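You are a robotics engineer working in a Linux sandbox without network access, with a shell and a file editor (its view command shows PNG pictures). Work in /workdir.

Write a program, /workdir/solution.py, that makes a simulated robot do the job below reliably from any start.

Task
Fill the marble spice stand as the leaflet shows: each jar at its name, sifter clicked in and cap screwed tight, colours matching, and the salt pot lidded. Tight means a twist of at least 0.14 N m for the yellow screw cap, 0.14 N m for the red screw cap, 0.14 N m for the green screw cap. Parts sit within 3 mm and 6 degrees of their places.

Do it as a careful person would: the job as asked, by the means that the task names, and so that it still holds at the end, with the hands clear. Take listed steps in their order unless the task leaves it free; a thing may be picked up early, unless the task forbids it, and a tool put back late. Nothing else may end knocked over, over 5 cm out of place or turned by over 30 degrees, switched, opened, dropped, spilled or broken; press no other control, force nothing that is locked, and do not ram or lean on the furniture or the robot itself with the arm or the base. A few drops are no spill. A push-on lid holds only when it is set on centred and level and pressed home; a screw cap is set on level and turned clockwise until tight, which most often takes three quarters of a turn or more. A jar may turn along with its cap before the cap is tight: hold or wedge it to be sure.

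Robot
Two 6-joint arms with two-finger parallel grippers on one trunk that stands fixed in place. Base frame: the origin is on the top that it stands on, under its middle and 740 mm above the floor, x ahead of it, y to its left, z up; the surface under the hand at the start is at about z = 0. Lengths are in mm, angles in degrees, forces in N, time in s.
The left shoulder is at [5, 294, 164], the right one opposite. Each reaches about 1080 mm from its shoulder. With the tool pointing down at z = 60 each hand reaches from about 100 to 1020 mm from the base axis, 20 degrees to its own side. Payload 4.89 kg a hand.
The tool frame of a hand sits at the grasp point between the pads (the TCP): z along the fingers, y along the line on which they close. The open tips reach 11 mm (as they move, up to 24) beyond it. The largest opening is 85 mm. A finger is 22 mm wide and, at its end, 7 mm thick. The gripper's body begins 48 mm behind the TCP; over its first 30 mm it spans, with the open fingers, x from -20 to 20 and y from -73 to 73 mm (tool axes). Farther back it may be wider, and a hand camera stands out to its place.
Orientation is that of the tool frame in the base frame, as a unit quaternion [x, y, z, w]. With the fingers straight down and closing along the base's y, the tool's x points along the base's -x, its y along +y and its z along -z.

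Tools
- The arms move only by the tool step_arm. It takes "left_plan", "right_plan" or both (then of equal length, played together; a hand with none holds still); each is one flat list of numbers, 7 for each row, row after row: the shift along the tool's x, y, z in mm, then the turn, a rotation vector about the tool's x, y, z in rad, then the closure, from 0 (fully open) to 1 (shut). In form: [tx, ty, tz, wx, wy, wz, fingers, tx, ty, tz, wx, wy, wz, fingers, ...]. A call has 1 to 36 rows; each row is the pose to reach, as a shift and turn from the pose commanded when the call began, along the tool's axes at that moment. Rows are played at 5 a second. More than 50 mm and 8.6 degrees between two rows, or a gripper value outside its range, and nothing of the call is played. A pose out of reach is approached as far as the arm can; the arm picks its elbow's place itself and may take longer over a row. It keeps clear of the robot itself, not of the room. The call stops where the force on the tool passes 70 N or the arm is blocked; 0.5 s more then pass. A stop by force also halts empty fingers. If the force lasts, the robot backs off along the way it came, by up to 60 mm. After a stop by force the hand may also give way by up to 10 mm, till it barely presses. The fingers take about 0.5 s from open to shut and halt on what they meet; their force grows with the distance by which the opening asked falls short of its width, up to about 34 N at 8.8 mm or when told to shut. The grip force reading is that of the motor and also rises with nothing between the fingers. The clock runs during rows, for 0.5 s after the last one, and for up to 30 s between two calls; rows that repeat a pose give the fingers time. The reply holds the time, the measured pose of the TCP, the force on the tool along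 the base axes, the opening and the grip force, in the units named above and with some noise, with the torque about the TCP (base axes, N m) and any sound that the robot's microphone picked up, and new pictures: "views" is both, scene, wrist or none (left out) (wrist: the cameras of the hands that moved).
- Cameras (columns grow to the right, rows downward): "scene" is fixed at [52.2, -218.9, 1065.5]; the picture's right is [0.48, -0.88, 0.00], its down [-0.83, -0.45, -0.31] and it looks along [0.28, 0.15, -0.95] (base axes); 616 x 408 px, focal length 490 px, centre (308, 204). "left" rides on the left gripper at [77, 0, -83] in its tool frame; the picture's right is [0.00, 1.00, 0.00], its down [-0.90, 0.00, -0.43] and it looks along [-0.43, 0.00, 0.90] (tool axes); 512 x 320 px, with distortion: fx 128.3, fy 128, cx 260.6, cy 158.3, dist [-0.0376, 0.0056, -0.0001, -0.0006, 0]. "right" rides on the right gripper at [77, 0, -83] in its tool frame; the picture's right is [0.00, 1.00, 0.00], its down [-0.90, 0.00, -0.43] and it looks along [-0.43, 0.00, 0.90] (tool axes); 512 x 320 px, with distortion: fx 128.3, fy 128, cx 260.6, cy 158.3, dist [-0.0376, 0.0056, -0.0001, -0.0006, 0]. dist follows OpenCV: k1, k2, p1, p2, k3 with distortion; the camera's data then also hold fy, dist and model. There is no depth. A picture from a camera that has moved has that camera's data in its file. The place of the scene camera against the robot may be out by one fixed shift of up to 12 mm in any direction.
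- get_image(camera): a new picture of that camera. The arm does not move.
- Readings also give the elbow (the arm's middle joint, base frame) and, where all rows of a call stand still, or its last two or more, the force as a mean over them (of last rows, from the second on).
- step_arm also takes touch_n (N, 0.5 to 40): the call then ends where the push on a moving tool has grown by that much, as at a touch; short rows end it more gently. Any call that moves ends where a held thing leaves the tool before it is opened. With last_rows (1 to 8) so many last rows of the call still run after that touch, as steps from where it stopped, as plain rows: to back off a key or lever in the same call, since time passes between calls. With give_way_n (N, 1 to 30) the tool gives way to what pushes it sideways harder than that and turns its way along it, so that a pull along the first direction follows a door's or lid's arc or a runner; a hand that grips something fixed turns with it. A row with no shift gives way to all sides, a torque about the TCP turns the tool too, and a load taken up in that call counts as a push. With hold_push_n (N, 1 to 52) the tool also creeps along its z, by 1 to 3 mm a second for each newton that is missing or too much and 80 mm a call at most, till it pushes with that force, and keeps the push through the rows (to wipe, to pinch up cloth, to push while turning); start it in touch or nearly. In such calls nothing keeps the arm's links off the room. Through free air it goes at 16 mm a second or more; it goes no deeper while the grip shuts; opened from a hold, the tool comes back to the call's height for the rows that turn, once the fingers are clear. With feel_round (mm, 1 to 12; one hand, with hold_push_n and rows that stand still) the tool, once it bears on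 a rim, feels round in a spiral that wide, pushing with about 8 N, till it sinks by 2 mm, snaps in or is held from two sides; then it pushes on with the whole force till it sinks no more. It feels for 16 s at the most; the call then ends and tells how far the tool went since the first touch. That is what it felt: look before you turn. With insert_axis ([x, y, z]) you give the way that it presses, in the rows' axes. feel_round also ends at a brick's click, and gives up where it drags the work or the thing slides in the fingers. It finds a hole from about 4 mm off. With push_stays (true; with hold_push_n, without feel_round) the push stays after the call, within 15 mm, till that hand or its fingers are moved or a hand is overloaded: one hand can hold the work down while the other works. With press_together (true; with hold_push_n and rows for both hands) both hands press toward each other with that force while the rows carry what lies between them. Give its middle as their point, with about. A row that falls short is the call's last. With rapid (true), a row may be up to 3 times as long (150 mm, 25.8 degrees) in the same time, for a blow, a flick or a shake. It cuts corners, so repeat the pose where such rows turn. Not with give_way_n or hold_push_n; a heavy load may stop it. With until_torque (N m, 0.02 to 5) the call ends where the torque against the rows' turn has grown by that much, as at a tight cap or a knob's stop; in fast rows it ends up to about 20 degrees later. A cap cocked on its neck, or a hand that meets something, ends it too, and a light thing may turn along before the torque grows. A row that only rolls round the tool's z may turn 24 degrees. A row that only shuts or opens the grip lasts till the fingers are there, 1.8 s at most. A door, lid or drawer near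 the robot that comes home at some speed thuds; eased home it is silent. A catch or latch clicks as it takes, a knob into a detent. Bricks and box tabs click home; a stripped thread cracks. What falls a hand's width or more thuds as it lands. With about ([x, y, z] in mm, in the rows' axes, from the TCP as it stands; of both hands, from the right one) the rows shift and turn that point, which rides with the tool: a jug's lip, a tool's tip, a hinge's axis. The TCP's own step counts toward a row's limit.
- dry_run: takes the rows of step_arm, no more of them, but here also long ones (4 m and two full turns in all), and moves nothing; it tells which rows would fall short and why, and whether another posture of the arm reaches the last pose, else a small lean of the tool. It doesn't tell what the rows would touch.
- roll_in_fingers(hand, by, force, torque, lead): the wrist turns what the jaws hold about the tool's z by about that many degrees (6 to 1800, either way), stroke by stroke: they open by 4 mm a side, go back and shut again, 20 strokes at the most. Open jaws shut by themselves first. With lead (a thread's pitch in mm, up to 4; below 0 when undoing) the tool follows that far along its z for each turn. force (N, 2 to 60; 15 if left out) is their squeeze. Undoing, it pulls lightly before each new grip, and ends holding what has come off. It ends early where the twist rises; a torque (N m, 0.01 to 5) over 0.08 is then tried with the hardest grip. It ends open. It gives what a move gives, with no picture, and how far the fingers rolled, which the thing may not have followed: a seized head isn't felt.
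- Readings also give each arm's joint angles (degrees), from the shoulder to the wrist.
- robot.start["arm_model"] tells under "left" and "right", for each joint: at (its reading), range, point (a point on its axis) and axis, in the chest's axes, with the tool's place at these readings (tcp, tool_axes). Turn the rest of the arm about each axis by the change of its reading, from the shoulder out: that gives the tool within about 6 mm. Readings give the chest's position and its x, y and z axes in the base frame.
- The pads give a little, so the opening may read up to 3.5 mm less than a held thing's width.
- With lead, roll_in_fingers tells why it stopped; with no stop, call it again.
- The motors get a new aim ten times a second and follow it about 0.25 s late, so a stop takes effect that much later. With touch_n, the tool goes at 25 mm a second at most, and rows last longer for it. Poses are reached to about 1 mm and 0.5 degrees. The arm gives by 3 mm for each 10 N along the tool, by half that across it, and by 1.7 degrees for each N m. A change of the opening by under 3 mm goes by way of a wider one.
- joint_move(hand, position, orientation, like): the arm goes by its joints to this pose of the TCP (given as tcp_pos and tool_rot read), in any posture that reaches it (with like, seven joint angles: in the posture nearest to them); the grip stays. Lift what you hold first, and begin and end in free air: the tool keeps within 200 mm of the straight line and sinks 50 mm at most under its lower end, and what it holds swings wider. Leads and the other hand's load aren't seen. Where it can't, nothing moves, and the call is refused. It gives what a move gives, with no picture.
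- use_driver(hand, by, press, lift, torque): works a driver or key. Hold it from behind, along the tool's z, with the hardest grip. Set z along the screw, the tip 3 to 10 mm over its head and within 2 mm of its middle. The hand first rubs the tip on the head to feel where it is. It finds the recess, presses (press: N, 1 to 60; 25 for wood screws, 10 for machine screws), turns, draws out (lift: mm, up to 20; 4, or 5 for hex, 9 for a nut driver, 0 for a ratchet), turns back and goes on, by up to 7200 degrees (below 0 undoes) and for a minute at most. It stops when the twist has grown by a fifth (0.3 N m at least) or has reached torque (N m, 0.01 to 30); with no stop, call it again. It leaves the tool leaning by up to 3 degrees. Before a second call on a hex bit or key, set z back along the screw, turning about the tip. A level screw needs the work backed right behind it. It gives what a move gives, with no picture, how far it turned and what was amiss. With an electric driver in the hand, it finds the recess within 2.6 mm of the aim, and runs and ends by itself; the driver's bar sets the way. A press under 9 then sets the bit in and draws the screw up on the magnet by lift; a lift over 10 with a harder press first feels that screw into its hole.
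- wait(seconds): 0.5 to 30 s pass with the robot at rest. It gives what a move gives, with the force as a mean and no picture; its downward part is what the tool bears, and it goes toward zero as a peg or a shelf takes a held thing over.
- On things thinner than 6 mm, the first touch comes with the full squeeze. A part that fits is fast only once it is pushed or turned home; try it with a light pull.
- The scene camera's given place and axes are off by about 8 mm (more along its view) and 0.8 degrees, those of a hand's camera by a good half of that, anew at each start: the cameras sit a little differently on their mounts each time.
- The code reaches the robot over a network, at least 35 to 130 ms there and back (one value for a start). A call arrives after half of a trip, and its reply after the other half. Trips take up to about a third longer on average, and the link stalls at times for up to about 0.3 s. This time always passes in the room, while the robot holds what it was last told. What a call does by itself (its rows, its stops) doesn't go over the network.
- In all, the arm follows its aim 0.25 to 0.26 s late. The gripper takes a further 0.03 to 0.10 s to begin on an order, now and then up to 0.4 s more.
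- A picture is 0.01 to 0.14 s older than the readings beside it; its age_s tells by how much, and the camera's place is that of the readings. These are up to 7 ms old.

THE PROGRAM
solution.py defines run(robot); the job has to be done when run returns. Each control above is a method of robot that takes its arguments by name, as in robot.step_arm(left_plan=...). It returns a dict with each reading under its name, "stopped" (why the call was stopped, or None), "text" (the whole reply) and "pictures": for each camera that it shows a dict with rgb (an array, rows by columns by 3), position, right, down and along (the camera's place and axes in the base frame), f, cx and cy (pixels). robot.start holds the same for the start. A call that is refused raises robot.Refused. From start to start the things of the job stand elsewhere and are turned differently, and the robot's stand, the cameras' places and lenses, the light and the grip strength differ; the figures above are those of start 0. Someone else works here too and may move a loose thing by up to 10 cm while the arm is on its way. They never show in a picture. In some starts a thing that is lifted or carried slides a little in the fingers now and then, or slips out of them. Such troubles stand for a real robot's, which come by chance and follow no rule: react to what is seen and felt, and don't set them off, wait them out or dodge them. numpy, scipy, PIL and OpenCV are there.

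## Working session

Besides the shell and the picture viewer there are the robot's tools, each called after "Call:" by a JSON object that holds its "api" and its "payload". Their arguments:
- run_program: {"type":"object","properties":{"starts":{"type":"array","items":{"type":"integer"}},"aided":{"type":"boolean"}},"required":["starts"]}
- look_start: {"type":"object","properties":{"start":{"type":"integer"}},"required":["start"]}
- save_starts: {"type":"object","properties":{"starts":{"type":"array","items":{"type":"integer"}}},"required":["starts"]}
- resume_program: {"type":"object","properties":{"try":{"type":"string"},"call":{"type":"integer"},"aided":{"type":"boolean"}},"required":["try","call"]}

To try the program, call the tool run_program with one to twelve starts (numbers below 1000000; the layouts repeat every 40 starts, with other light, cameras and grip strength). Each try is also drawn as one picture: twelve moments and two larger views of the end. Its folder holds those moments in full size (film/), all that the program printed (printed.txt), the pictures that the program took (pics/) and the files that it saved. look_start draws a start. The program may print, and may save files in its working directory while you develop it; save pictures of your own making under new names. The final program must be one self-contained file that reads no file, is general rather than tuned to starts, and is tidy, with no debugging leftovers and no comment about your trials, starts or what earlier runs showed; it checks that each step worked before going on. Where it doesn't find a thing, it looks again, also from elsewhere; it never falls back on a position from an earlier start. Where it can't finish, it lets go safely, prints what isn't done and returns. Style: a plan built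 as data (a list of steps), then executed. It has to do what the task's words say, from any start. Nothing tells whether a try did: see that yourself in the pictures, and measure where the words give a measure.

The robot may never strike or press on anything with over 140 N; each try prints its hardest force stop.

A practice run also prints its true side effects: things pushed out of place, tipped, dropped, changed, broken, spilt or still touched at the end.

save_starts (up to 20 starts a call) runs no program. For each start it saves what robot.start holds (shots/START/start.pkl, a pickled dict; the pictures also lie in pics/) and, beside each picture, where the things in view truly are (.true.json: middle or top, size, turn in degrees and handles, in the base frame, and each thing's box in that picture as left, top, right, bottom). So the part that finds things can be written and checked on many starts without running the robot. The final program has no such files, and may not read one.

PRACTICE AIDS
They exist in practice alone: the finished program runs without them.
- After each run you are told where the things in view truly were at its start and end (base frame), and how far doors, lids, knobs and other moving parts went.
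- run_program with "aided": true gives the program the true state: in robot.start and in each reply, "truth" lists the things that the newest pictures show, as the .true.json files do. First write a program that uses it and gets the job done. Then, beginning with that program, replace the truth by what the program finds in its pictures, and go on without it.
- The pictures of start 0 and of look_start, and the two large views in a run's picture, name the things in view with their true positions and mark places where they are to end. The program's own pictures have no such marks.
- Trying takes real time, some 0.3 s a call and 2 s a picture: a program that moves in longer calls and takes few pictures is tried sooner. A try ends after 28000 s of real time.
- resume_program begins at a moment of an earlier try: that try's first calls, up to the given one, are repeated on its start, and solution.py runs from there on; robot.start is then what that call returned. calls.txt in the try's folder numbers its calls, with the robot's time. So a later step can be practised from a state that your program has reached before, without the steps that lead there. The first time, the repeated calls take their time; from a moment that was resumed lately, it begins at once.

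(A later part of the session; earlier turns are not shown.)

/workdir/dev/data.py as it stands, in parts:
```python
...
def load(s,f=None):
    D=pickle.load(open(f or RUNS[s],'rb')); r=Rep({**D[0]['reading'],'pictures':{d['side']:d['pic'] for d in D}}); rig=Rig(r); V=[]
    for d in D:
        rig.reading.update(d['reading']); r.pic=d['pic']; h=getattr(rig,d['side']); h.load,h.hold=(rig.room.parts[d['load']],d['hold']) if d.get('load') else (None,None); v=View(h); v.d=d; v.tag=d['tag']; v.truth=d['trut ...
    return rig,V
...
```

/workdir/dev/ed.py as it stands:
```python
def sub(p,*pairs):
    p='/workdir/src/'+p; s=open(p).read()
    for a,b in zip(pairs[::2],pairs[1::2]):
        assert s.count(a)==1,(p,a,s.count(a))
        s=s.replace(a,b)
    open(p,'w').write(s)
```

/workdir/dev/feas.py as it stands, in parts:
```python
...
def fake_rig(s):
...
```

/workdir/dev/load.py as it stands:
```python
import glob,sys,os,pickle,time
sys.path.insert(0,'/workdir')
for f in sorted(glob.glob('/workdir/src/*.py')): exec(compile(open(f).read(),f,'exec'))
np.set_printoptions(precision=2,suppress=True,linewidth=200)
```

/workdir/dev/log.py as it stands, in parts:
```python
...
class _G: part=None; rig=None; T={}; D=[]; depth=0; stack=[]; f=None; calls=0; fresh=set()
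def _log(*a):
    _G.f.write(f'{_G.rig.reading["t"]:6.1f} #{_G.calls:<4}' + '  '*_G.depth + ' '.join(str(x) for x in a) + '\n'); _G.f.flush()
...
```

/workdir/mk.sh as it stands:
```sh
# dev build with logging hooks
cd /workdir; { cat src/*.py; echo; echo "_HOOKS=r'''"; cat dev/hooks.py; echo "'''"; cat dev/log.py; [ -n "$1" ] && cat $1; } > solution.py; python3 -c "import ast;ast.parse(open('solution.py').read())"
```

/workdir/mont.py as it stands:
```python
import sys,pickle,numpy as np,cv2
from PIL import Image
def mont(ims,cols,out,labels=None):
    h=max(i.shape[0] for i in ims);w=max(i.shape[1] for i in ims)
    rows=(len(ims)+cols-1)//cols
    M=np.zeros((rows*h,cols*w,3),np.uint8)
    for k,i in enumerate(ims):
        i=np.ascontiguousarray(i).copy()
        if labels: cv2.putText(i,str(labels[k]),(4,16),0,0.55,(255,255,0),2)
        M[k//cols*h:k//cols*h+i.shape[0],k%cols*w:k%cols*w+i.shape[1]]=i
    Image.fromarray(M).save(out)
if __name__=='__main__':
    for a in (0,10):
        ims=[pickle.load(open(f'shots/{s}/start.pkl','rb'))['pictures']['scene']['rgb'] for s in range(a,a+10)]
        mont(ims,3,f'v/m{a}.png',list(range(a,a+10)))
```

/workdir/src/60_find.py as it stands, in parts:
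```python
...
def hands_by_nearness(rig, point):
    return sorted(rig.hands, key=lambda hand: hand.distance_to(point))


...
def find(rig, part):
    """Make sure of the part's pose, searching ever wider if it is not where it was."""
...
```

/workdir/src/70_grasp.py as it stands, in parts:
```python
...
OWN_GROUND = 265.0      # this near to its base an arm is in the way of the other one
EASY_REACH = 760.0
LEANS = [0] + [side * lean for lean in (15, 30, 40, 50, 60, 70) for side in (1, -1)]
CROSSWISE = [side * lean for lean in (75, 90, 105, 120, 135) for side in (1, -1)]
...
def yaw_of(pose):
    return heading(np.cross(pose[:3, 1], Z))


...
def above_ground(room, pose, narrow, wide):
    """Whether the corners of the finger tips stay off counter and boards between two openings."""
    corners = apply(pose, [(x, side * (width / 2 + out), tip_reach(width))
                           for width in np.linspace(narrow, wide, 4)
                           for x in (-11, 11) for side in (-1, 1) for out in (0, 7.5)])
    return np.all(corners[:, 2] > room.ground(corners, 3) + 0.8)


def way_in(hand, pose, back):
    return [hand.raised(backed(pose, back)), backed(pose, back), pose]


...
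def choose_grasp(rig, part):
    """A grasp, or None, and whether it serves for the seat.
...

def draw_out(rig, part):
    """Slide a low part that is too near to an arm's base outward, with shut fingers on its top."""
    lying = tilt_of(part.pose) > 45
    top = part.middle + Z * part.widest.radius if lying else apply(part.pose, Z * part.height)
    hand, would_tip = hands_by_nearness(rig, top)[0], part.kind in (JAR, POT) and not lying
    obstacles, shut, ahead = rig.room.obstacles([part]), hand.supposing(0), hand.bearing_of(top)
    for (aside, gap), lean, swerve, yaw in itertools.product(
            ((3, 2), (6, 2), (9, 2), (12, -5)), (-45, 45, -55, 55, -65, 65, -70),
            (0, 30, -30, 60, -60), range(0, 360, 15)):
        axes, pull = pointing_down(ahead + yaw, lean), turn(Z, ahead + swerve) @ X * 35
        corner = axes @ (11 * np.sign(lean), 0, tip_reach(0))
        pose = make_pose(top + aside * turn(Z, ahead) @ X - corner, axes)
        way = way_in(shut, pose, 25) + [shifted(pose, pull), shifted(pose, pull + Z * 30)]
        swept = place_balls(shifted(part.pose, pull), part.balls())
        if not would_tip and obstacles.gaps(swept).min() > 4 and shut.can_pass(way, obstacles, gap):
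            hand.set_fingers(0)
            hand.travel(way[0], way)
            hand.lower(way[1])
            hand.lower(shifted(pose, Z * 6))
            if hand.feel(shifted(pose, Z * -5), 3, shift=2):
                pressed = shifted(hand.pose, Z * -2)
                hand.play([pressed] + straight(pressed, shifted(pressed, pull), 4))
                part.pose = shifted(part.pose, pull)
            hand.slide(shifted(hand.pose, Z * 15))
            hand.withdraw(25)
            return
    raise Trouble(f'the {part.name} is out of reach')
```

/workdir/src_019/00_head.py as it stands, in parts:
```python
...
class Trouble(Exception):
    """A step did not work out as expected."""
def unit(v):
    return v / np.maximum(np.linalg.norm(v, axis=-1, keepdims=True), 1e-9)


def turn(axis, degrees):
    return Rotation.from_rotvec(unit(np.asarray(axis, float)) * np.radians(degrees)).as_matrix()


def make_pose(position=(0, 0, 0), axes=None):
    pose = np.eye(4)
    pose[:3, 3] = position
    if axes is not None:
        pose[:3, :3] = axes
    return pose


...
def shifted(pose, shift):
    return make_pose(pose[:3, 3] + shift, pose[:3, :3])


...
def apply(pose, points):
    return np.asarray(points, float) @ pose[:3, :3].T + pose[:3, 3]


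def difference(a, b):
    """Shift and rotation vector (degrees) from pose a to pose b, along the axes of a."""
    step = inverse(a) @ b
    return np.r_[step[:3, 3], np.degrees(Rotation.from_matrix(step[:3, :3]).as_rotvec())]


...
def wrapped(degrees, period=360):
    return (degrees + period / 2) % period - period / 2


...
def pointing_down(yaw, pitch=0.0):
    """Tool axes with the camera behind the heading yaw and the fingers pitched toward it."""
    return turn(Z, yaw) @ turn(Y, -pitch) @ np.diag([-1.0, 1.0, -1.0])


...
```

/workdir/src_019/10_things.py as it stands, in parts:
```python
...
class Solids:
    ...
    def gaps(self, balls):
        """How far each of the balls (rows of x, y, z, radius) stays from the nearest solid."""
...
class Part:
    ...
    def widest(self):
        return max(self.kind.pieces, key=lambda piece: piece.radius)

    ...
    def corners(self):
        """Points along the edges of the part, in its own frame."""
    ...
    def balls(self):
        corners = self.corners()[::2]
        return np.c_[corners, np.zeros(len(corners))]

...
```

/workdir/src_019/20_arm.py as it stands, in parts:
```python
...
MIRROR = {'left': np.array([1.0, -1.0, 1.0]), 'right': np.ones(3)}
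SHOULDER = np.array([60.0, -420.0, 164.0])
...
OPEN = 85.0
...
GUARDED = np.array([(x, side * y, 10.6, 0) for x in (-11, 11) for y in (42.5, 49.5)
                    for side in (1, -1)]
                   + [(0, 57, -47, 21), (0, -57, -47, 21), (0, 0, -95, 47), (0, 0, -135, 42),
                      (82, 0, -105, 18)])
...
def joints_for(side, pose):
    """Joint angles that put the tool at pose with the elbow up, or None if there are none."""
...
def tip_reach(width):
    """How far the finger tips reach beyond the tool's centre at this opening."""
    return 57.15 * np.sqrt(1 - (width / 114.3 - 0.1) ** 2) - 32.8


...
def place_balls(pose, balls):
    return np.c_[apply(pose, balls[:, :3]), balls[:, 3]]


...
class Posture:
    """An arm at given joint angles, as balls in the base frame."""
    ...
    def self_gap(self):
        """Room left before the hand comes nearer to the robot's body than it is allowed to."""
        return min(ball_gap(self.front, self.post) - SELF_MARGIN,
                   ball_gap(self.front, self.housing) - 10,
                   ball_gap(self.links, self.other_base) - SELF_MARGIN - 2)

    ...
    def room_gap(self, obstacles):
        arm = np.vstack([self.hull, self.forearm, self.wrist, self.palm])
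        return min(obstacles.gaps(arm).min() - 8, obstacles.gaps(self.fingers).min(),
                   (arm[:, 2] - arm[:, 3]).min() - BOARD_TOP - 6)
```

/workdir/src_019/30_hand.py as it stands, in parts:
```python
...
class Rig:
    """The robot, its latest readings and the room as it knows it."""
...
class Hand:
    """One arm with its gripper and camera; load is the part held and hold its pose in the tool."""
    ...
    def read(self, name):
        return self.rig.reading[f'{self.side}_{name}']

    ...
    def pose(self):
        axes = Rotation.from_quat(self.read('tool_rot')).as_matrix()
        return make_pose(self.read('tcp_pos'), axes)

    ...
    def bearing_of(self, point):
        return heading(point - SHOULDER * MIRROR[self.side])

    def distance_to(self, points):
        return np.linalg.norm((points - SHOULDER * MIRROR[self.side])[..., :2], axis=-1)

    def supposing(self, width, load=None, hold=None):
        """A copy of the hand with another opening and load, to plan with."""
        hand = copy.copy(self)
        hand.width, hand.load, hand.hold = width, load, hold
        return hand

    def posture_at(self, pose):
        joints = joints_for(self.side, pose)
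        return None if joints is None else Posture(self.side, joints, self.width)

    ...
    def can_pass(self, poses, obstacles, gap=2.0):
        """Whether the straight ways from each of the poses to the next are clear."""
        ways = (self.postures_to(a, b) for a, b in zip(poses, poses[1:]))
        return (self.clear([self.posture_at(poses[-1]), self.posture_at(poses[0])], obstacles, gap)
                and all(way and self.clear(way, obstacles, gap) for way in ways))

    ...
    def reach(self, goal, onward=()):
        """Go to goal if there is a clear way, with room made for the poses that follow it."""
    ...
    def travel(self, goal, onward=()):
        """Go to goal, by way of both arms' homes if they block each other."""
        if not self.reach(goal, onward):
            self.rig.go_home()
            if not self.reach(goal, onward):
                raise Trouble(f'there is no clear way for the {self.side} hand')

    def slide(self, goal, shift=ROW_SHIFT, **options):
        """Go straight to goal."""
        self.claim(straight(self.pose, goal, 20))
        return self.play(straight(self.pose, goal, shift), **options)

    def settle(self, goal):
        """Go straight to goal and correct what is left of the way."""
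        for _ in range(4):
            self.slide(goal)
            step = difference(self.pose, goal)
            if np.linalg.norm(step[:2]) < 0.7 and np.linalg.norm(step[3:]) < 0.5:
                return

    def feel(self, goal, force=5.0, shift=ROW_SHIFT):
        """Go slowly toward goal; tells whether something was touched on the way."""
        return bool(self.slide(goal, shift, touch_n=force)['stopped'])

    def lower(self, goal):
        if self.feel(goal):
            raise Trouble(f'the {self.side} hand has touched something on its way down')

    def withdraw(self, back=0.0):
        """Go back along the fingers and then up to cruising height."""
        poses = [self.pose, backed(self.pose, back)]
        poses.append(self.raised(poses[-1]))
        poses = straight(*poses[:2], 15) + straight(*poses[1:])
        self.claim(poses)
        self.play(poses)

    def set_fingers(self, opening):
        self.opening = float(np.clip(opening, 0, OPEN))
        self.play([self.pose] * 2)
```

```bash
cd /workdir && cut -c1-220 runs/026_start0/log.txt
```

```text
   9.6 #6   -30 0 0 10 mine 126 [('3', "the arm would meet the robot's body", '61.0', '0.0')]
   9.6 #6   -40 0 0 10 mine 104 [('3', "the arm would meet the robot's body", '44.0', '0.0')]
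   9.6 #6   -50 0 0 10 mine 100 [('3', "the arm would meet the robot's body", '42.0', '0.0')]
   9.6 #6   -55 0 0 10 mine 97 [('3', "the arm would meet the robot's body", '40.0', '0.0')]
   9.6 #6   -60 0 0 10 mine 95 [('3', "the arm would meet the robot's body", '39.0', '0.0')]
   9.6 #6   -65 0 0 10 mine 93 [('3', "the arm would meet the robot's body", '38.0', '0.0')]
   9.6 #6   -70 0 0 10 mine 91 [('3', "the arm would meet the robot's body", '36.0', '0.0')]
   9.6 #6   -75 0 0 10 mine 89 [('3', "the arm would meet the robot's body", '35.0', '0.0')]
   9.6 #6   -80 0 0 10 mine 87 [('3', "the arm would meet the robot's body", '35.0', '0.0')]
   9.6 #6   -90 0 0 10 mine 83 [('3', "the arm would meet the robot's body", '22.0', '0.0')]
   9.6 #6   -65 5 0 10 mine 97 [('3', "the arm would meet the robot's body", '38.0', '0.0')]
   9.6 #6   -65 10 0 10 mine 100 [('3', "the arm would meet the robot's body", '38.0', '0.0')]
   9.6 #6   -65 20 0 10 mine 108 [('3', "the arm would meet the robot's body", '39.0', '0.0')]
   9.6 #6   -65 90 0 10 mine None [('2', "the arm would meet the robot's body", '15.0', '0.0')]
   9.6 #6   -65 0 10 10 mine 96 [('3', "the arm would meet the robot's body", '36.0', '0.0')]
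   9.6 #6   -65 0 20 10 mine 102 [('3', "the arm would meet the robot's body", '39.0', '0.0')]
   9.6 #6   -65 0 45 10 mine 112 [('3', "the arm would meet the robot's body", '44.0', '0.0')]
   9.6 #6   -65 0 90 10 mine 115 [('3', "the arm would meet the robot's body", '34.0', '0.0')]
   9.6 #6   -45 0 20 10 mine 115 [('3', "the arm would meet the robot's body", '43.0', '0.0')]
   9.6 #6   -45 0 45 10 mine 132 [('3', "the arm would meet the robot's body", '47.0', '0.0')]
   9.6 #6   -45 0 90 10 mine 135 [('3', "the arm would meet the robot's body", '41.0', '0.0')]
   9.6 #6   -55 0 20 10 mine 109 [('3', "the arm would meet the robot's body", '40.0', '0.0')]
   9.6 #6   -55 0 45 10 mine 122 [('3', "the arm would meet the robot's body", '45.0', '0.0')]
   9.6 #6   -55 0 90 10 mine 125 [('3', "the arm would meet the robot's body", '38.0', '0.0')]
   9.6 #6   -65 0 0 20 mine 94 [('3', "the arm would meet the robot's body", '45.0', '0.0')]
   9.6 #6   -65 0 0 40 mine 92 [('3', "the arm would meet the robot's body", '45.0', '0.0')]
   9.6 #6   -65 0 0 60 mine 86 [('3', "the arm would meet the robot's body", '41.0', '0.0')]
   9.6 #6   -45 0 180 10 mine 102 [('1', 'joint 6 at its end (1 is at the shoulder)', '13.0', '20.0')]
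   9.6 #6   -55 0 180 10 mine 97 [('1', 'joint 6 at its end (1 is at the shoulder)', '11.0', '17.0')]
   9.6 #6   -65 0 180 10 mine None [('3', "the arm would meet the robot's body", '43.0', '0.0')]
   9.6 #6   END cpu 2 views 0
```

```bash
cd /workdir && cat > dev/x3.py <<'E'


import re
def _run(robot):
    rig=Rig(robot); _G.rig=rig; room=rig.room; hand=rig.right; b=30; d=turn(Z,b)@X; O=[]
    for h in rig.hands:
        h.slide(shifted(h.pose, Z * max(340 - h.pose[2, 3], 0))); h.slide(shifted(h.pose, X * min(400 - h.pose[0, 3], 0)))
    def at(R,z,lean,yaw=0,roll=0):
        axes=pointing_down(b+yaw,lean)@turn(Z,roll); C=np.array([(x,y,tip_reach(w)) for x in (-11,11) for y in (-7,7)])@axes.T
        low=C[C[:,2]<C[:,2].min()+.5].mean(axis=0)
        return make_pose(SHOULDER*[1,1,0]+d*R+Z*z-low,axes)
    for w in (0,36,48,60,85):
      hand.set_fingers(w); hand.travel(at(160,130,-60))
      for lean,yaw,roll,z in [(l,0,0,z) for l in (-30,-40,-50,-60,-70) for z in (2,10,20,45)]+[(-60,y,0,10) for y in (-30,-15,15,30)]+[(-55,0,r,10) for r in (20,45,90)]:
        here=hand.pose; Rs=[160,*range(140,70,-2)]; P=[at(R,z,lean,yaw,roll) for R in Rs]
        plan=[float(n) for p in P for r in [difference(here,p)] for n in (*r[:3],*np.radians(r[3:]),1-w/85)]
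        t=robot.dry_run(right_plan=plan)['text']; m=re.findall(r'row (\d+): ([^;]*); short by ([\d.]+) mm and ([\d.]+)',t)
        mine=next((R for R in range(60,160) if (q:=hand.posture_at(at(R,z,lean,yaw,roll))) and q.self_gap()>0),None)
        true=m and Rs[int(m[0][0])-1]+float(m[0][2])
        _log(w,lean,yaw,roll,z,'mine',mine,'true',true,m[:1] and m[0][2:],t[t.find('right'):][:120] if w==0 and z==2 else '')
        if m: O.append((w,at(true,z,lean,yaw,roll)))
    pickle.dump(O,open('guard.pkl','wb'))
E
sh mk.sh dev/x3.py
```

```text
(no output)
```

Call:
{"api": "run_program", "payload": {"starts": [0], "aided": true}}

```text
start 0: the program ran to its end; ended at 38 s after 149 calls; force stops 0; side effects: none; picture: runs/027_start0/film.png
truly, at the start (base frame, mm): marble spice stand middle [336.0, -64.0, 20.0], turned -90.0 degrees; square turmeric jar middle [223.0, 188.0, 52.0], turned 41.0 degrees; square paprika jar middle [407.0, 250.0, 52.0], turned -96.0 degrees; square parsley jar middle [351.0, 338.0, 44.0], turned 156.0 degrees; salt pot middle [423.0, 104.0, 32.0], turned -140.0 degrees; salt pot lid middle [471.0, -383.0, 22.0], turned 53.0 degrees; yellow sifter middle [189.0, -426.0, 5.0], turned -175.0 degrees; yellow screw cap middle [393.0, -456.0, 18.0], turned 105.0 degrees; red sifter middle [304.0, -458.0, 13.0], turned 103.0 degrees; red screw cap middle [365.0, -302.0, 18.0], turned 111.0 degrees; green sifter middle [246.0, -289.0, 13.0], turned 143.0 degrees; green screw cap middle [365.0, -372.0, 18.0], turned 103.0 degrees; grey cap board middle [365.0, -372.0, 4.0], turned -77.0 degrees; spice stand leaflet middle [634.0, -93.0, 133.0], turned -90.0 degrees; beige jar board middle [331.0, 210.0, 4.0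], turned -85.0 degrees; whiting steak middle [592.0, 359.0, 17.0], turned -84.0 degrees
truly, at the end (base frame, mm): marble spice stand middle [336.0, -64.0, 20.0], turned -90.0 degrees; square turmeric jar middle [223.0, 188.0, 52.0], turned 41.0 degrees; square paprika jar middle [407.0, 250.0, 52.0], turned -96.0 degrees; square parsley jar middle [351.0, 338.0, 44.0], turned 156.0 degrees; salt pot middle [423.0, 104.0, 32.0], turned -140.0 degrees; salt pot lid middle [471.0, -383.0, 22.0], turned 53.0 degrees; yellow sifter middle [189.0, -426.0, 5.0], turned -175.0 degrees; yellow screw cap middle [393.0, -456.0, 18.0], turned 105.0 degrees; red sifter middle [304.0, -458.0, 13.0], turned 103.0 degrees; red screw cap middle [365.0, -302.0, 18.0], turned 111.0 degrees; green sifter middle [246.0, -289.0, 13.0], turned 143.0 degrees; green screw cap middle [365.0, -372.0, 18.0], turned 103.0 degrees; grey cap board middle [365.0, -372.0, 4.0], turned -77.0 degrees; beige jar board middle [331.0, 210.0, 4.0], turned -85.0 degrees; spice stand leaflet middle [634.0, -93.0, 133.0], turned -90.0 degrees
```

```bash
cd /workdir && head -1 runs/027_start0/log.txt; cut -c13-220 runs/027_start0/log.txt | awk '{k=$2" "$3" "$4" "$5; if(!(k in a)) o[n++]=k; a[k]=a[k]" | w"$1": "$7"/"$9} END{for(i=0;i<n;i++) print o[i], a[o[i]]}'
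```

```text
   9.7 #6   0 -30 0 0 2 mine 125 true 119.0 ('3.0', '0.0') right hand would fall short: row 14, 15, 16, 17, 18, 19, 20, 21, 22, 23, 24, 25, 26, 27, 28, 29, 30, 31, 32, 33, 34, 35,
-30 0 0 2  | w0: 125/119.0 | w36: 126/121.0 | w48: 126/121.0 | w60: 127/122.0 | w85: 132/125.0
-30 0 0 10  | w0: 126/120.0 | w36: 126/122.0 | w48: 127/122.0 | w60: 128/123.0 | w85: 132/126.0
-30 0 0 20  | w0: 125/121.0 | w36: 126/122.0 | w48: 127/123.0 | w60: 128/123.0 | w85: 132/128.0
-30 0 0 45  | w0: 129/122.0 | w36: 129/123.0 | w48: 129/123.0 | w60: 129/124.0 | w85: 132/129.0
-40 0 0 2  | w0: 105/99.0 | w36: 105/102.0 | w48: 106/102.0 | w60: 108/102.0 | w85: 113/100.0
-40 0 0 10  | w0: 104/105.0 | w36: 105/109.0 | w48: 106/109.0 | w60: 108/109.0 | w85: 113/105.0
-40 0 0 20  | w0: 105/112.0 | w36: 105/116.0 | w48: 106/116.0 | w60: 108/115.0 | w85: 113/112.0
-40 0 0 45  | w0: 107/112.0 | w36: 107/116.0 | w48: 107/117.0 | w60: 108/115.0 | w85: 112/112.0
-50 0 0 2  | w0: 100/93.0 | w36: 101/98.0 | w48: 102/99.0 | w60: 104/99.0 | w85: 110/94.0
-50 0 0 10  | w0: 100/102.0 | w36: 101/107.0 | w48: 102/107.0 | w60: 104/107.0 | w85: 110/104.0
-50 0 0 20  | w0: 100/109.0 | w36: 101/114.0 | w48: 102/114.0 | w60: 104/113.0 | w85: 110/109.0
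-50 0 0 45  | w0: 98/108.0 | w36: 99/113.0 | w48: 100/114.0 | w60: 102/113.0 | w85: 109/108.0
-60 0 0 2  | w0: 96/87.0 | w36: 97/91.0 | w48: 98/91.0 | w60: 100/91.0 | w85: 107/89.0
-60 0 0 10  | w0: 95/101.0 | w36: 96/106.0 | w48: 98/106.0 | w60: 100/106.0 | w85: 107/101.0
-60 0 0 20  | w0: 96/106.0 | w36: 97/110.0 | w48: 98/110.0 | w60: 100/109.0 | w85: 107/106.0
-60 0 0 45  | w0: 93/105.0 | w36: 94/110.0 | w48: 96/110.0 | w60: 98/109.0 | w85: 106/106.0
-70 0 0 2  | w0: 91/78.0 | w36: 92/82.0 | w48: 94/82.0 | w60: 96/84.0 | w85: 104/79.0
-70 0 0 10  | w0: 91/100.0 | w36: 92/105.0 | w48: 93/105.0 | w60: 96/105.0 | w85: 103/100.0
-70 0 0 20  | w0: 91/102.0 | w36: 92/107.0 | w48: 94/107.0 | w60: 96/106.0 | w85: 103/102.0
-70 0 0 45  | w0: 89/103.0 | w36: 90/106.0 | w48: 92/107.0 | w60: 94/106.0 | w85: 102/103.0
-60 -30 0 10  | w0: 120/101.0 | w36: 121/107.0 | w48: 122/110.0 | w60: 125/116.0 | w85: 132/123.0
-60 -15 0 10  | w0: 107/100.0 | w36: 108/103.0 | w48: 109/106.0 | w60: 112/107.0 | w85: 119/110.0
-60 15 0 10  | w0: 107/102.0 | w36: 108/112.0 | w48: 109/114.0 | w60: 112/115.0 | w85: 119/115.0
-60 30 0 10  | w0: 120/102.0 | w36: 121/117.0 | w48: 122/121.0 | w60: 125/124.0 | w85: 132/125.0
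-55 0 20 10  | w0: 109/102.0 | w36: 109/107.0 | w48: 111/110.0 | w60: 113/111.0 | w85: 119/115.0
-55 0 45 10  | w0: 122/107.0 | w36: 123/111.0 | w48: 125/111.0 | w60: 127/113.0 | w85: 134/122.0
-55 0 90 10  | w0: 125/97.0 | w36: 126/115.0 | w48: 128/119.0 | w60: 130/122.0 | w85: 137/131.0
cpu 10 views 0  | wEND: /
```

```bash
cd /workdir && cat > dev/guard2.py <<'E'
exec(open('dev/data.py').read()); import re,collections
from scipy.optimize import least_squares
O=[(w,p,'new') for w,p in pickle.load(open('runs/027_start0/guard.pkl','rb'))]
for o in pickle.load(open('runs/014_start27/dry.pkl','rb')):
    m=re.search(r'row (\d+): ([^;]*); short by ([\d.]+) mm and ([\d.]+)',o['text'])
    if not m or int(m[1])<3 or 'joint' in m[2] or o['h']!='right': continue
    P=o['P']; k=int(m[1])-1; d=unit(P[k-1][:3,3]-P[k][:3,3]); p=shifted(P[k],d*float(m[3]))
    if float(m[3])<12: O.append((85,p,'old'))
S=[(w,Posture('right',q,w),t) for w,p,t in O if (q:=joints_for('right',p)) is not None]
print(collections.Counter(t for _,_,t in S))
for t in ('new','old'): print(t,np.percentile([A.self_gap() for w,A,u in S if u==t],[0,5,25,50,75,95,100]))
def pd(P,a,b):
    d=b-a; s=np.clip((P-a)@d/(d@d),0,1); return np.linalg.norm(P-a-s[:,None]*d,axis=1)
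S0=SHOULDER*[1,1,0]
def cyl(P,R,z0,z1):
    r=np.hypot(*(P-S0)[:,:2].T)-R; z=np.maximum(z0-P[:,2],P[:,2]-z1); return np.hypot(np.maximum(r,0),np.maximum(z,0))+np.minimum(np.maximum(r,z),0)
def parts(v,w,A):
    R,z0,fx,fy,fz,fr,ky,kz,kr,R2,z2=v
    L=np.array([(x,s*(w/2+fy),tip_reach(w)+fz,fr) for x in (-fx,fx) for s in (1,-1)]+[(0,s*(ky+w/10),kz,kr) for s in (1,-1)]+list(GUARDED[10:]))
    B=np.vstack([place_balls(A.tool,L),A.wrist]); P,r=B[:,:3],B[:,3]
    return np.array([cyl(P,R,z0,z2)-r,cyl(P,R2,z2,210)-r,pd(P,A.upper_arm[0,:3],A.upper_arm[-1,:3])-52-r])-40
v0=np.array([62,60,11,4,-3,3,48,-47,21,55,100.])
T=[(w,A,t) for w,A,t in S if A.self_gap()<25]
f=lambda v:np.array([parts(v,w,A).min() for w,A,t in T])
r=least_squares(lambda v:np.r_[f(v),(v-v0)*.05],v0,loss='soft_l1'); print(r.x.round(1)); F=f(r.x)
for t in ('new','old'): print(t,np.percentile(F[[u==t for _,_,u in T]],[0,5,25,50,75,95,100]))
G=collections.defaultdict(list)
for w,A,t in T:
    M=parts(r.x,w,A); G[t,tuple(map(int,np.unravel_index(M.argmin(),M.shape)))].append(M.min())
for k in sorted(G): print(k,len(G[k]),np.percentile(G[k],[0,50,100]))
E
python3 dev/guard2.py
```

```text
Counter({'old': 193, 'new': 135})
new [-26.92 -13.26  -5.61  -2.65   7.67  13.08  15.07]
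old [-26.38 -16.14  -6.55  -3.6   -1.78   0.09 105.4 ]
[ 80.9  55.5   7.8  -1.7 -10.8  -6.   47.5 -50.   18.7  46.2  54.3]
new [-12.73  -6.17  -1.72  -0.13   1.4    4.1    5.7 ]
old [-8.87 -6.32 -2.85 -0.6   1.33  4.85 10.24]
('new', (0, 1)) 3 [-2.29 -2.18  0.03]
('new', (0, 2)) 60 [-7.83  0.22  5.7 ]
('new', (0, 3)) 53 [-12.73  -0.69   4.63]
('new', (0, 5)) 1 [3.9 3.9 3.9]
('new', (1, 8)) 16 [-1.76  0.24  2.24]
('new', (2, 4)) 2 [-0.64 -0.58 -0.52]
('old', (0, 1)) 15 [-8.87  0.03 10.24]
('old', (0, 2)) 18 [-4.85  1.26  5.88]
('old', (0, 3)) 23 [-7.27  0.58  6.95]
('old', (0, 4)) 3 [-8.44 -1.04  1.71]
('old', (0, 5)) 4 [-5.41 -1.27  0.22]
('old', (1, 1)) 1 [-2.96 -2.96 -2.96]
('old', (1, 2)) 1 [-4.18 -4.18 -4.18]
('old', (1, 8)) 3 [-0.3   0.34  1.66]
('old', (2, 2)) 1 [9.19 9.19 9.19]
('old', (2, 4)) 32 [-4.09  0.47  4.48]
('old', (2, 5)) 26 [-3.75  0.23  4.5 ]
('old', (2, 8)) 38 [-8.69 -3.71 -0.75]
('old', (2, 14)) 26 [-1.68 -0.18  2.15]
```

```bash
cd /workdir && python3 - <<'E'
s=open('src/70_grasp.py').read()
i=s.index('def draw_out')
s=s[:i]+'''def draw_out(rig, part):
    """Pinch a part that is too near to an arm's base, and draw it outward.

    The robot lets its fingers come that near only if they stay just above the counter.
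    """
    hand = hands_by_nearness(rig, part.middle)[0]
    obstacles, ahead = rig.room.obstacles([part]), hand.bearing_of(part.middle)
    short = max(NEAREST_TIPS - hand.distance_to(part.middle), -4)
    for yaw in sorted(range(-50, 51, 10), key=abs):
        axes, outward = pointing_down(ahead + yaw, -65), turn(Z, ahead + yaw) @ X
        width = np.ptp(apply(part.pose, part.corners()) @ axes[:, 1])
        bare = hand.supposing(min(width + 12, OPEN))
        tip = part.middle * [1, 1, 0] + short * outward + 2 * Z
        pose = make_pose(tip - axes @ (-11, 0, tip_reach(min(width, OPEN))), axes)
        entry, drawn = shifted(pose, 45 * outward), shifted(part.pose, 45 * outward)
        way = way_in(bare, entry, 20)
        if (width < OPEN - 6 and bare.can_pass(way, obstacles, -2)
                and above_ground(rig.room, entry, width, bare.width)
                and obstacles.gaps(place_balls(drawn, part.balls())).min() > 4):
            hand.set_fingers(bare.width)
            hand.travel(way[0], [*way, pose])
            hand.lower(way[1])
            hand.settle(entry)
            hand.feel(pose, shift=4)
            hand.set_fingers(0)
            hand.slide(entry, 4)
            hand.set_fingers(bare.width)
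            hand.withdraw(30)
            part.pose = drawn
            return
    raise Trouble(f'the {part.name} is out of reach')


'''
s=s.replace("EASY_REACH = 760.0\n","EASY_REACH, NEAREST_TIPS = 760.0, 86.0\n")
open('src/70_grasp.py','w').write(s)
E
cat > dev/near2.py <<'E'
exec(open('dev/feas.py').read().split("if __name__")[0])
Hand.feel=lambda s,g,f=5,shift=42: (s.slide(g),False)[1]
for n in sys.argv[1].split(','):
  for b in (-60,20,60,80,90,100,110,130):
    o=[]
    for r in (79,86,94,104):
        rig=fake_rig(5); room=rig.room; t0=time.time()
        for q in room.parts.values(): q.pose=None
        p=room.parts[n]; m=MIRROR['right']; r+=p.widest.radius-18
        p.pose=make_pose((SHOULDER*[1,1,0]+r*turn(Z,b)@X)*m,turn(Z,25)); p.flat=True
        try: draw_out(rig,p); o.append(f'{r}:{rig.right.distance_to(p.middle):.0f} y{wrapped(yaw_of(rig.right.pose)-b):.0f} {choose_grasp(rig,p)[0] is not None}')
        except Trouble as e: o.append(f'{r}:--')
    print(n,b,*o,sep=' | ',flush=True)
E
python3 dev/near2.py 'red sifter,paprika jar'
```

```text
red sifter | -60 | 79:124 y0 True | 86:131 y0 True | 94:139 y0 True | 104:149 y0 True
red sifter | 20 | 79:124 y0 True | 86:131 y0 True | 94:139 y0 True | 104:149 y0 True
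red sifter | 60 | 79:124 y0 True | 86:131 y0 True | 94:139 y0 True | 104:149 y0 True
red sifter | 80 | 79:124 y0 True | 86:131 y0 True | 94:139 y0 True | 104:149 y0 True
red sifter | 90 | 79:122 y-20 True | 86:129 y-20 True | 94:137 y-20 True | 104:147 y-20 True
red sifter | 100 | 79:-- | 86:-- | 94:135 y-30 True | 104:145 y-30 True
red sifter | 110 | 79:-- | 86:-- | 94:-- | 104:--
red sifter | 130 | 79:-- | 86:-- | 94:-- | 104:--
paprika jar | -60 | 83:128 y0 True | 90:135 y0 True | 98:143 y0 True | 108:153 y0 True
paprika jar | 20 | 83:128 y0 True | 90:135 y0 True | 98:143 y0 True | 108:153 y0 True
paprika jar | 60 | 83:124 y-30 True | 90:131 y-30 True | 98:139 y-30 True | 108:149 y-30 True
paprika jar | 80 | 83:-- | 90:-- | 98:132 y-50 True | 108:141 y-50 True
paprika jar | 90 | 83:-- | 90:-- | 98:-- | 108:--
paprika jar | 100 | 83:-- | 90:-- | 98:-- | 108:--
paprika jar | 110 | 83:-- | 90:-- | 98:-- | 108:--
paprika jar | 130 | 83:-- | 90:-- | 98:-- | 108:--
```

```bash
cd /workdir && python3 - <<'E'
exec(open('dev/ed.py').read())
sub('70_grasp.py','''    short = max(NEAREST_TIPS - hand.distance_to(part.middle), -4)
    for yaw in sorted(range(-50, 51, 10), key=abs):
        axes, outward = pointing_down(ahead + yaw, -65), turn(Z, ahead + yaw) @ X
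''','''    for lean, yaw in itertools.product(NEAREST_TIPS, sorted(range(-50, 51, 10), key=abs)):
        axes, outward = pointing_down(ahead + yaw, -lean), turn(Z, ahead + yaw) @ X
        short = max(NEAREST_TIPS[lean] - hand.distance_to(part.middle), -4)
''','''        entry, drawn = shifted(pose, 45 * outward), shifted(part.pose, 45 * outward)
        way = way_in(bare, entry, 20)
        if (width < OPEN - 6 and bare.can_pass(way, obstacles, -2)
''','''        entry, drawn = shifted(pose, 36 * outward), shifted(part.pose, 36 * outward)
        way = way_in(bare, entry, 8)
        if (width < OPEN - 6 and bare.can_pass(way, obstacles, -4)
''','hand.withdraw(30)','hand.withdraw(8)','EASY_REACH, NEAREST_TIPS = 760.0, 86.0\n',"EASY_REACH = 760.0\nNEAREST_TIPS = {65: 86.0, 58: 92.0, 50: 99.0}   # how near to a base the tips get at each lean\n")
E
sed -i "s/ y{wrapped/ l{180-tilt_of(rig.right.pose):.0f} y{wrapped/" dev/near2.py; python3 dev/near2.py 'red sifter,paprika jar'
```

```text
red sifter | -60 | 79:115 l65 y0 True | 86:122 l65 y0 True | 94:130 l65 y0 True | 104:140 l65 y0 True
red sifter | 20 | 79:115 l65 y0 True | 86:122 l65 y0 True | 94:130 l65 y0 True | 104:140 l65 y0 True
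red sifter | 60 | 79:115 l65 y0 True | 86:122 l65 y0 True | 94:130 l65 y0 True | 104:140 l65 y0 True
red sifter | 80 | 79:115 l65 y0 True | 86:122 l65 y0 True | 94:130 l65 y0 True | 104:140 l65 y0 True
red sifter | 90 | 79:115 l65 y-10 True | 86:122 l65 y-10 True | 94:130 l65 y-10 True | 104:138 l65 y-20 True
red sifter | 100 | 79:-- | 86:-- | 94:-- | 104:--
red sifter | 110 | 79:-- | 86:-- | 94:-- | 104:--
red sifter | 130 | 79:-- | 86:-- | 94:-- | 104:--
paprika jar | -60 | 83:119 l65 y0 True | 90:126 l65 y0 True | 98:134 l65 y0 True | 108:144 l65 y0 True
paprika jar | 20 | 83:119 l65 y0 True | 90:126 l65 y0 True | 98:134 l65 y0 True | 108:144 l65 y0 True
paprika jar | 60 | 83:119 l65 y0 True | 90:126 l65 y0 True | 98:134 l65 y0 True | 108:144 l65 y0 True
paprika jar | 80 | 83:119 l65 y0 True | 90:126 l65 y0 True | 98:134 l65 y0 True | 108:144 l65 y0 True
paprika jar | 90 | 83:119 l65 y-10 True | 90:126 l65 y-10 True | 98:132 l65 y-20 True | 108:142 l65 y-20 True
paprika jar | 100 | 83:117 l65 y20 True | 90:124 l65 y20 True | 98:-- | 108:--
paprika jar | 110 | 83:-- | 90:-- | 98:-- | 108:--
paprika jar | 130 | 83:-- | 90:-- | 98:-- | 108:--
```

```bash
cd /workdir && cat > /tmp/n4.py <<'E'
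exec(open('dev/feas.py').read().split("if __name__")[0])
rig=fake_rig(5); room=rig.room
for q in room.parts.values(): q.pose=None
ob=room.obstacles(); hand=rig.right.supposing(48)
for b in (100,110,130):
  for lean in NEAREST_TIPS:
    o=[]
    for yaw in (-30,-20,0,20,30):
        axes,out=pointing_down(b+yaw,-lean),turn(Z,b+yaw)@X
        tip=SHOULDER*[1,1,0]+turn(Z,b)@X*90+(max(NEAREST_TIPS[lean]-90,-4)+36)*out+2*Z
        e=make_pose(tip-axes@(-11,0,tip_reach(36)),axes)
        o.append(f'{yaw}:'+'/'.join((lambda P:f'{P.self_gap():.0f},{P.room_gap(ob):.0f}' if P else '-')(hand.posture_at(p)) for p in way_in(hand,e,8)))
    print(b,lean,*o)
E
python3 /tmp/n4.py
```

```text
100 65 -30:2,75/14,2/7,-1 -20:10,71/21,-10/14,-9 0:22,-13/33,-25/26,-22 20:32,28/21,2/14,-1 30:28,75/14,2/7,-1
100 58 -30:3,75/17,14/10,10 -20:11,75/24,12/17,10 0:22,3/35,-11/29,-5 20:31,30/24,14/17,10 30:31,74/17,14/10,10
100 50 -30:4,75/20,19/13,14 -20:11,75/27,19/21,14 0:22,24/38,9/32,14 20:30,39/27,19/21,14 30:33,75/20,19/13,14
110 65 -30:2,59/14,-13/7,-11 -20:10,13/21,-18/14,-19 0:22,-2/33,-4/26,-1 20:32,75/21,2/14,-1 30:28,75/14,2/7,-1
110 58 -30:3,70/17,12/10,10 -20:11,27/24,4/17,8 0:22,5/35,14/29,10 20:31,75/24,14/17,10 30:31,75/17,14/10,10
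110 50 -30:4,75/20,19/13,14 -20:11,45/27,19/21,14 0:22,21/38,19/32,14 20:30,75/27,19/21,14 30:33,75/20,19/13,14
130 65 -30:2,-5/14,-4/7,-2 -20:10,24/21,2/14,-1 0:22,75/33,2/26,-1 20:32,75/21,2/14,-1 30:28,75/14,2/7,-1
130 58 -30:3,7/17,11/10,10 -20:11,28/24,14/17,10 0:22,75/35,14/29,10 20:31,75/24,14/17,10 30:31,75/17,14/10,10
130 50 -30:4,26/20,19/13,14 -20:11,40/27,19/21,14 0:22,75/38,19/32,14 20:30,75/27,19/21,14 30:33,75/20,19/13,14
```

```bash
cd /workdir && sed -i "s/o.append(f'{r}:--')/o.append(f'{r}:{e}')/; s/for b in (-60,20,60,80,90,100,110,130)/for b in (100,110,130,160)/" dev/near2.py; python3 dev/near2.py 'red sifter'
```

```text
red sifter | 100 | 79:there is no clear way for the right hand | 86:there is no clear way for the right hand | 94:there is no clear way for the right hand | 104:there is no clear way for the right hand
red sifter | 110 | 79:there is no clear way for the right hand | 86:there is no clear way for the right hand | 94:there is no clear way for the right hand | 104:there is no clear way for the right hand
red sifter | 130 | 79:there is no clear way for the right hand | 86:there is no clear way for the right hand | 94:there is no clear way for the right hand | 104:there is no clear way for the right hand
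red sifter | 160 | 79:there is no clear way for the right hand | 86:there is no clear way for the right hand | 94:there is no clear way for the right hand | 104:there is no clear way for the right hand
```

```bash
cd /workdir && python3 - <<'E'
exec(open('dev/ed.py').read())
sub('70_grasp.py','''                and obstacles.gaps(place_balls(drawn, part.balls())).min() > 4):
            hand.set_fingers(bare.width)
            hand.travel(way[0], [*way, pose])
''','''                and obstacles.gaps(place_balls(drawn, part.balls())).min() > 4
                and hand.reach(way[0], [*way, pose])):
            hand.set_fingers(bare.width)
''')
E
python3 dev/near2.py 'red sifter'; sh mk.sh dev/x2.py
```

```text
red sifter | 100 | 79:112 l65 y-30 True | 86:119 l65 y-30 True | 94:126 l65 y-30 True | 104:136 l65 y-30 True
red sifter | 110 | 79:115 l58 y0 True | 86:122 l58 y0 True | 94:130 l58 y0 True | 104:134 l65 y-40 True
red sifter | 130 | 79:112 l58 y-30 True | 86:119 l58 y-30 True | 94:126 l58 y-30 True | 104:134 l58 y-40 True
red sifter | 160 | 79:112 l58 y-30 True | 86:119 l58 y-30 True | 94:126 l58 y-30 True | 104:140 l50 y0 True
```

Call:
{"api": "run_program", "payload": {"starts": [27,30,3], "aided": true}}

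```text
start 27: the program ran to its end; ended at 266 s after 117 calls; force stops 0; side effects: none; picture: runs/028_start27/film.png
truly, at the start (base frame, mm): marble spice stand middle [355.0, 10.0, 20.0], turned 145.0 degrees; square turmeric jar middle [304.0, 233.0, 52.0], turned 13.0 degrees; square paprika jar middle [386.0, 409.0, 44.0], turned 59.0 degrees; square parsley jar middle [298.0, 309.0, 52.0], turned 180.0 degrees; salt pot middle [373.0, 236.0, 36.0], turned -79.0 degrees; salt pot lid middle [443.0, -314.0, 22.0], turned 90.0 degrees; yellow sifter middle [269.0, -253.0, 13.0], turned -86.0 degrees; yellow screw cap middle [365.0, -384.0, 18.0], turned 90.0 degrees; red sifter middle [154.0, -362.0, 5.0], turned -43.0 degrees; red screw cap middle [344.0, -226.0, 18.0], turned -76.0 degrees; green sifter middle [291.0, -153.0, 5.0], turned 140.0 degrees; green screw cap middle [365.0, -314.0, 18.0], turned 90.0 degrees; spice stand leaflet middle [624.0, -19.0, 133.0], turned -89.0 degrees; grey cap board middle [365.0, -314.0, 4.0], turned -90.0 degrees; whiting steak middle [592.0, 409.0, 17.0], turned -84.0 degrees; beige jar board middle [340.0, 252.0, 4.0], turned -90.0 degrees
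truly, at the end (base frame, mm): marble spice stand middle [355.0, 10.0, 20.0], turned 145.0 degrees; square turmeric jar middle [304.0, 233.0, 52.0], turned 13.0 degrees; square paprika jar middle [386.0, 409.0, 44.0], turned 59.0 degrees; square parsley jar middle [298.0, 309.0, 52.0], turned 180.0 degrees; salt pot middle [373.0, 236.0, 36.0], turned -79.0 degrees; salt pot lid middle [443.0, -314.0, 22.0], turned 90.0 degrees; yellow sifter middle [268.0, -253.0, 13.0], turned -86.0 degrees; yellow screw cap middle [365.0, -385.0, 18.0], turned 90.0 degrees; red sifter middle [163.0, -362.0, 5.0], turned -46.0 degrees; red screw cap middle [343.0, -227.0, 18.0], turned -76.0 degrees; green sifter middle [291.0, -153.0, 5.0], turned 140.0 degrees; green screw cap middle [365.0, -315.0, 18.0], turned 90.0 degrees; whiting steak middle [592.0, 409.0, 17.0], turned -84.0 degrees; grey cap board middle [365.0, -315.0, 4.0], turned -90.0 degrees; whiting steak middle [592.0, 473.0, 17.0], turned 95.0 degrees; whiting steak middle [591.0, 533.0, 17.0], turned -102.0 degrees

start 30: the program ran to its end; ended at 394 s after 194 calls; force stops 0; side effects: none; picture: runs/028_start30/film.png
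truly, at the start (base frame, mm): marble spice stand middle [377.0, 32.0, 20.0], turned 130.0 degrees; square turmeric jar middle [266.0, 228.0, 52.0], turned -169.0 degrees; square paprika jar middle [372.0, 417.0, 52.0], turned -144.0 degrees; square parsley jar middle [191.0, 423.0, 44.0], turned 113.0 degrees; salt pot middle [466.0, 335.0, 32.0], turned 46.0 degrees; salt pot lid middle [417.0, -291.0, 22.0], turned -57.0 degrees; yellow sifter middle [229.0, -297.0, 13.0], turned -75.0 degrees; yellow screw cap middle [326.0, -358.0, 18.0], turned -140.0 degrees; red screw cap middle [350.0, -190.0, 18.0], turned -28.0 degrees; green sifter middle [167.0, -172.0, 5.0], turned -71.0 degrees; green screw cap middle [349.0, -287.0, 18.0], turned 86.0 degrees; spice stand leaflet middle [620.0, 22.0, 133.0], turned -90.0 degrees; beige jar board middle [333.0, 325.0, 4.0], turned -71.0 degrees; whiting steak middle [592.0, 459.0, 17.0], turned -84.0 degrees; grey cap board middle [349.0, -287.0, 4.0], turned -94.0 degrees; whiting steak middle [648.0, 461.0, 17.0], turned 98.0 degrees
truly, at the end (base frame, mm): marble spice stand middle [377.0, 32.0, 20.0], turned 130.0 degrees; square turmeric jar middle [266.0, 228.0, 52.0], turned -169.0 degrees; square paprika jar middle [372.0, 417.0, 52.0], turned -144.0 degrees; square parsley jar middle [191.0, 423.0, 44.0], turned 113.0 degrees; salt pot middle [466.0, 335.0, 32.0], turned 46.0 degrees; salt pot lid middle [417.0, -291.0, 22.0], turned -57.0 degrees; yellow sifter middle [229.0, -297.0, 13.0], turned -75.0 degrees; yellow screw cap middle [326.0, -358.0, 18.0], turned -140.0 degrees; red screw cap middle [350.0, -190.0, 18.0], turned -28.0 degrees; green sifter middle [167.0, -172.0, 5.0], turned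 -71.0 degrees; green screw cap middle [349.0, -287.0, 18.0], turned 86.0 degrees; whiting steak middle [592.0, 459.0, 17.0], turned -84.0 degrees; beige jar board middle [333.0, 325.0, 4.0], turned -71.0 degrees; whiting steak middle [592.0, 523.0, 17.0], turned 95.0 degrees; grey cap board middle [349.0, -287.0, 4.0], turned -94.0 degrees; whiting steak middle [648.0, 461.0, 17.0], turned 98.0 degrees

start 3: the program ran to its end; ended at 267 s after 119 calls; force stops 0; side effects: none; picture: runs/028_start3/film.png
truly, at the start (base frame, mm): marble spice stand middle [287.0, -32.0, 20.0], turned 10.0 degrees; square turmeric jar middle [229.0, 153.0, 52.0], turned 82.0 degrees; square paprika jar middle [408.0, 329.0, 44.0], turned 179.0 degrees; square parsley jar middle [244.0, 295.0, 52.0], turned 7.0 degrees; salt pot middle [476.0, 188.0, 28.0], turned -101.0 degrees; salt pot lid middle [472.0, -373.0, 22.0], turned 101.0 degrees; yellow sifter middle [284.0, -364.0, 13.0], turned 62.0 degrees; yellow screw cap middle [354.0, -454.0, 18.0], turned 89.0 degrees; red sifter middle [177.0, -510.0, 5.0], turned 5.0 degrees; red screw cap middle [389.0, -299.0, 18.0], turned 45.0 degrees; green screw cap middle [364.0, -377.0, 18.0], turned 0.0 degrees; spice stand leaflet middle [623.0, -92.0, 133.0], turned -93.0 degrees; grey cap board middle [356.0, -384.0, 4.0], turned -91.0 degrees; whiting steak middle [648.0, 361.0, 17.0], turned 98.0 degrees; whiting steak middle [592.0, 359.0, 17.0], turned -84.0 degrees; whiting steak middle [647.0, 421.0, 17.0], turned -98.0 degrees
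truly, at the end (base frame, mm): marble spice stand middle [287.0, -32.0, 20.0], turned 10.0 degrees; square turmeric jar middle [229.0, 153.0, 52.0], turned 82.0 degrees; square paprika jar middle [408.0, 329.0, 44.0], turned 179.0 degrees; salt pot middle [476.0, 188.0, 28.0], turned -101.0 degrees; salt pot lid middle [472.0, -373.0, 22.0], turned 101.0 degrees; yellow sifter middle [284.0, -364.0, 13.0], turned 62.0 degrees; yellow screw cap middle [354.0, -454.0, 18.0], turned 89.0 degrees; red sifter middle [177.0, -510.0, 5.0], turned 5.0 degrees; red screw cap middle [389.0, -299.0, 18.0], turned 45.0 degrees; green sifter middle [100.0, -310.0, 5.0], turned 58.0 degrees; green screw cap middle [364.0, -377.0, 18.0], turned 0.0 degrees; grey cap board middle [356.0, -384.0, 4.0], turned -91.0 degrees; whiting steak middle [592.0, 423.0, 17.0], turned 95.0 degrees; whiting steak middle [592.0, 359.0, 17.0], turned -84.0 degrees; whiting steak middle [591.0, 483.0, 17.0], turned -102.0 degrees; whiting dish middle [620.0, 422.0, 6.0], turned -90.0 degrees
```

```bash
cd /workdir && for s in 27 30 3; do echo "== $s"; tail -n +13 runs/028_start$s/log.txt | sed -E 's/\{.head.*//' | cut -c1-240 | grep -v inspect| head -20; done
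```

```text
== 27
 113.4 #51  START red sifter true [154.0, -362.0, 5.0] tilt 0 r 110 b 32
 145.3 #64  NOW red sifter true [127.0, -378.0, 5.0] tilt 0 r 79 b 32
 145.3 #64  draw_out red sifter
 182.6 #80  NOW red sifter true [156.0, -361.0, 5.0] tilt 0 r 113 b 32
 191.0 #86  START red sifter true [156.0, -361.0, 5.0] tilt 0 r 113 b 32
 222.5 #99  NOW red sifter true [130.0, -376.0, 5.0] tilt 0 r 83 b 32
 222.5 #99  draw_out red sifter
 259.8 #115 NOW red sifter true [163.0, -362.0, 5.0] tilt 0 r 118 b 29
 265.8 #117 END cpu 72 views 38
== 30
 115.7 #51  START red sifter true [62.0, -277.0, 5.0] tilt 0 r 143 b 89
 147.2 #64  NOW red sifter true [63.0, -341.0, 5.0] tilt 0 r 79 b 88
 147.2 #64  draw_out red sifter
 184.3 #82  NOW red sifter true [70.0, -306.0, 5.0] tilt 0 r 114 b 85
 192.9 #88  START red sifter true [70.0, -306.0, 5.0] tilt 0 r 114 b 85
 222.3 #101 NOW red sifter true [66.0, -339.0, 5.0] tilt 0 r 81 b 86
 222.3 #101 draw_out red sifter
 244.9 #110   > r touch_n=5.0 | None right hand out of reach, approached as far as the arm can: row 10 (row 10: the arm would meet the robot's body; short by 4.0 mm and 0.0 degrees) [  73.1 -315.1   23. ] F [0.8 0.3 0.5] w 47.1 
 268.1 #126 search_around red sifter
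 290.1 #144 search_everywhere red sifter
 356.0 #192   track_stand v73 True stand err [0.1 0.2] 0.1
 356.0 #192 the red sifter is not to be found
 394.3 #194 END cpu 112 views 74
== 3
 119.8 #52  START green sifter true [109.0, -285.0, 5.0] tilt 0 r 144 b 70
 151.2 #65  NOW green sifter true [87.0, -348.0, 5.0] tilt 0 r 77 b 69
 151.2 #65  draw_out green sifter
 185.8 #81  NOW green sifter true [98.0, -314.0, 5.0] tilt 0 r 113 b 70
 194.2 #87  START green sifter true [98.0, -314.0, 5.0] tilt 0 r 113 b 70
 224.1 #100 NOW green sifter true [88.0, -342.0, 5.0] tilt 0 r 83 b 70
 224.1 #100 draw_out green sifter
 259.4 #117 NOW green sifter true [100.0, -310.0, 5.0] tilt 0 r 117 b 70
 266.6 #119 END cpu 76 views 38
```

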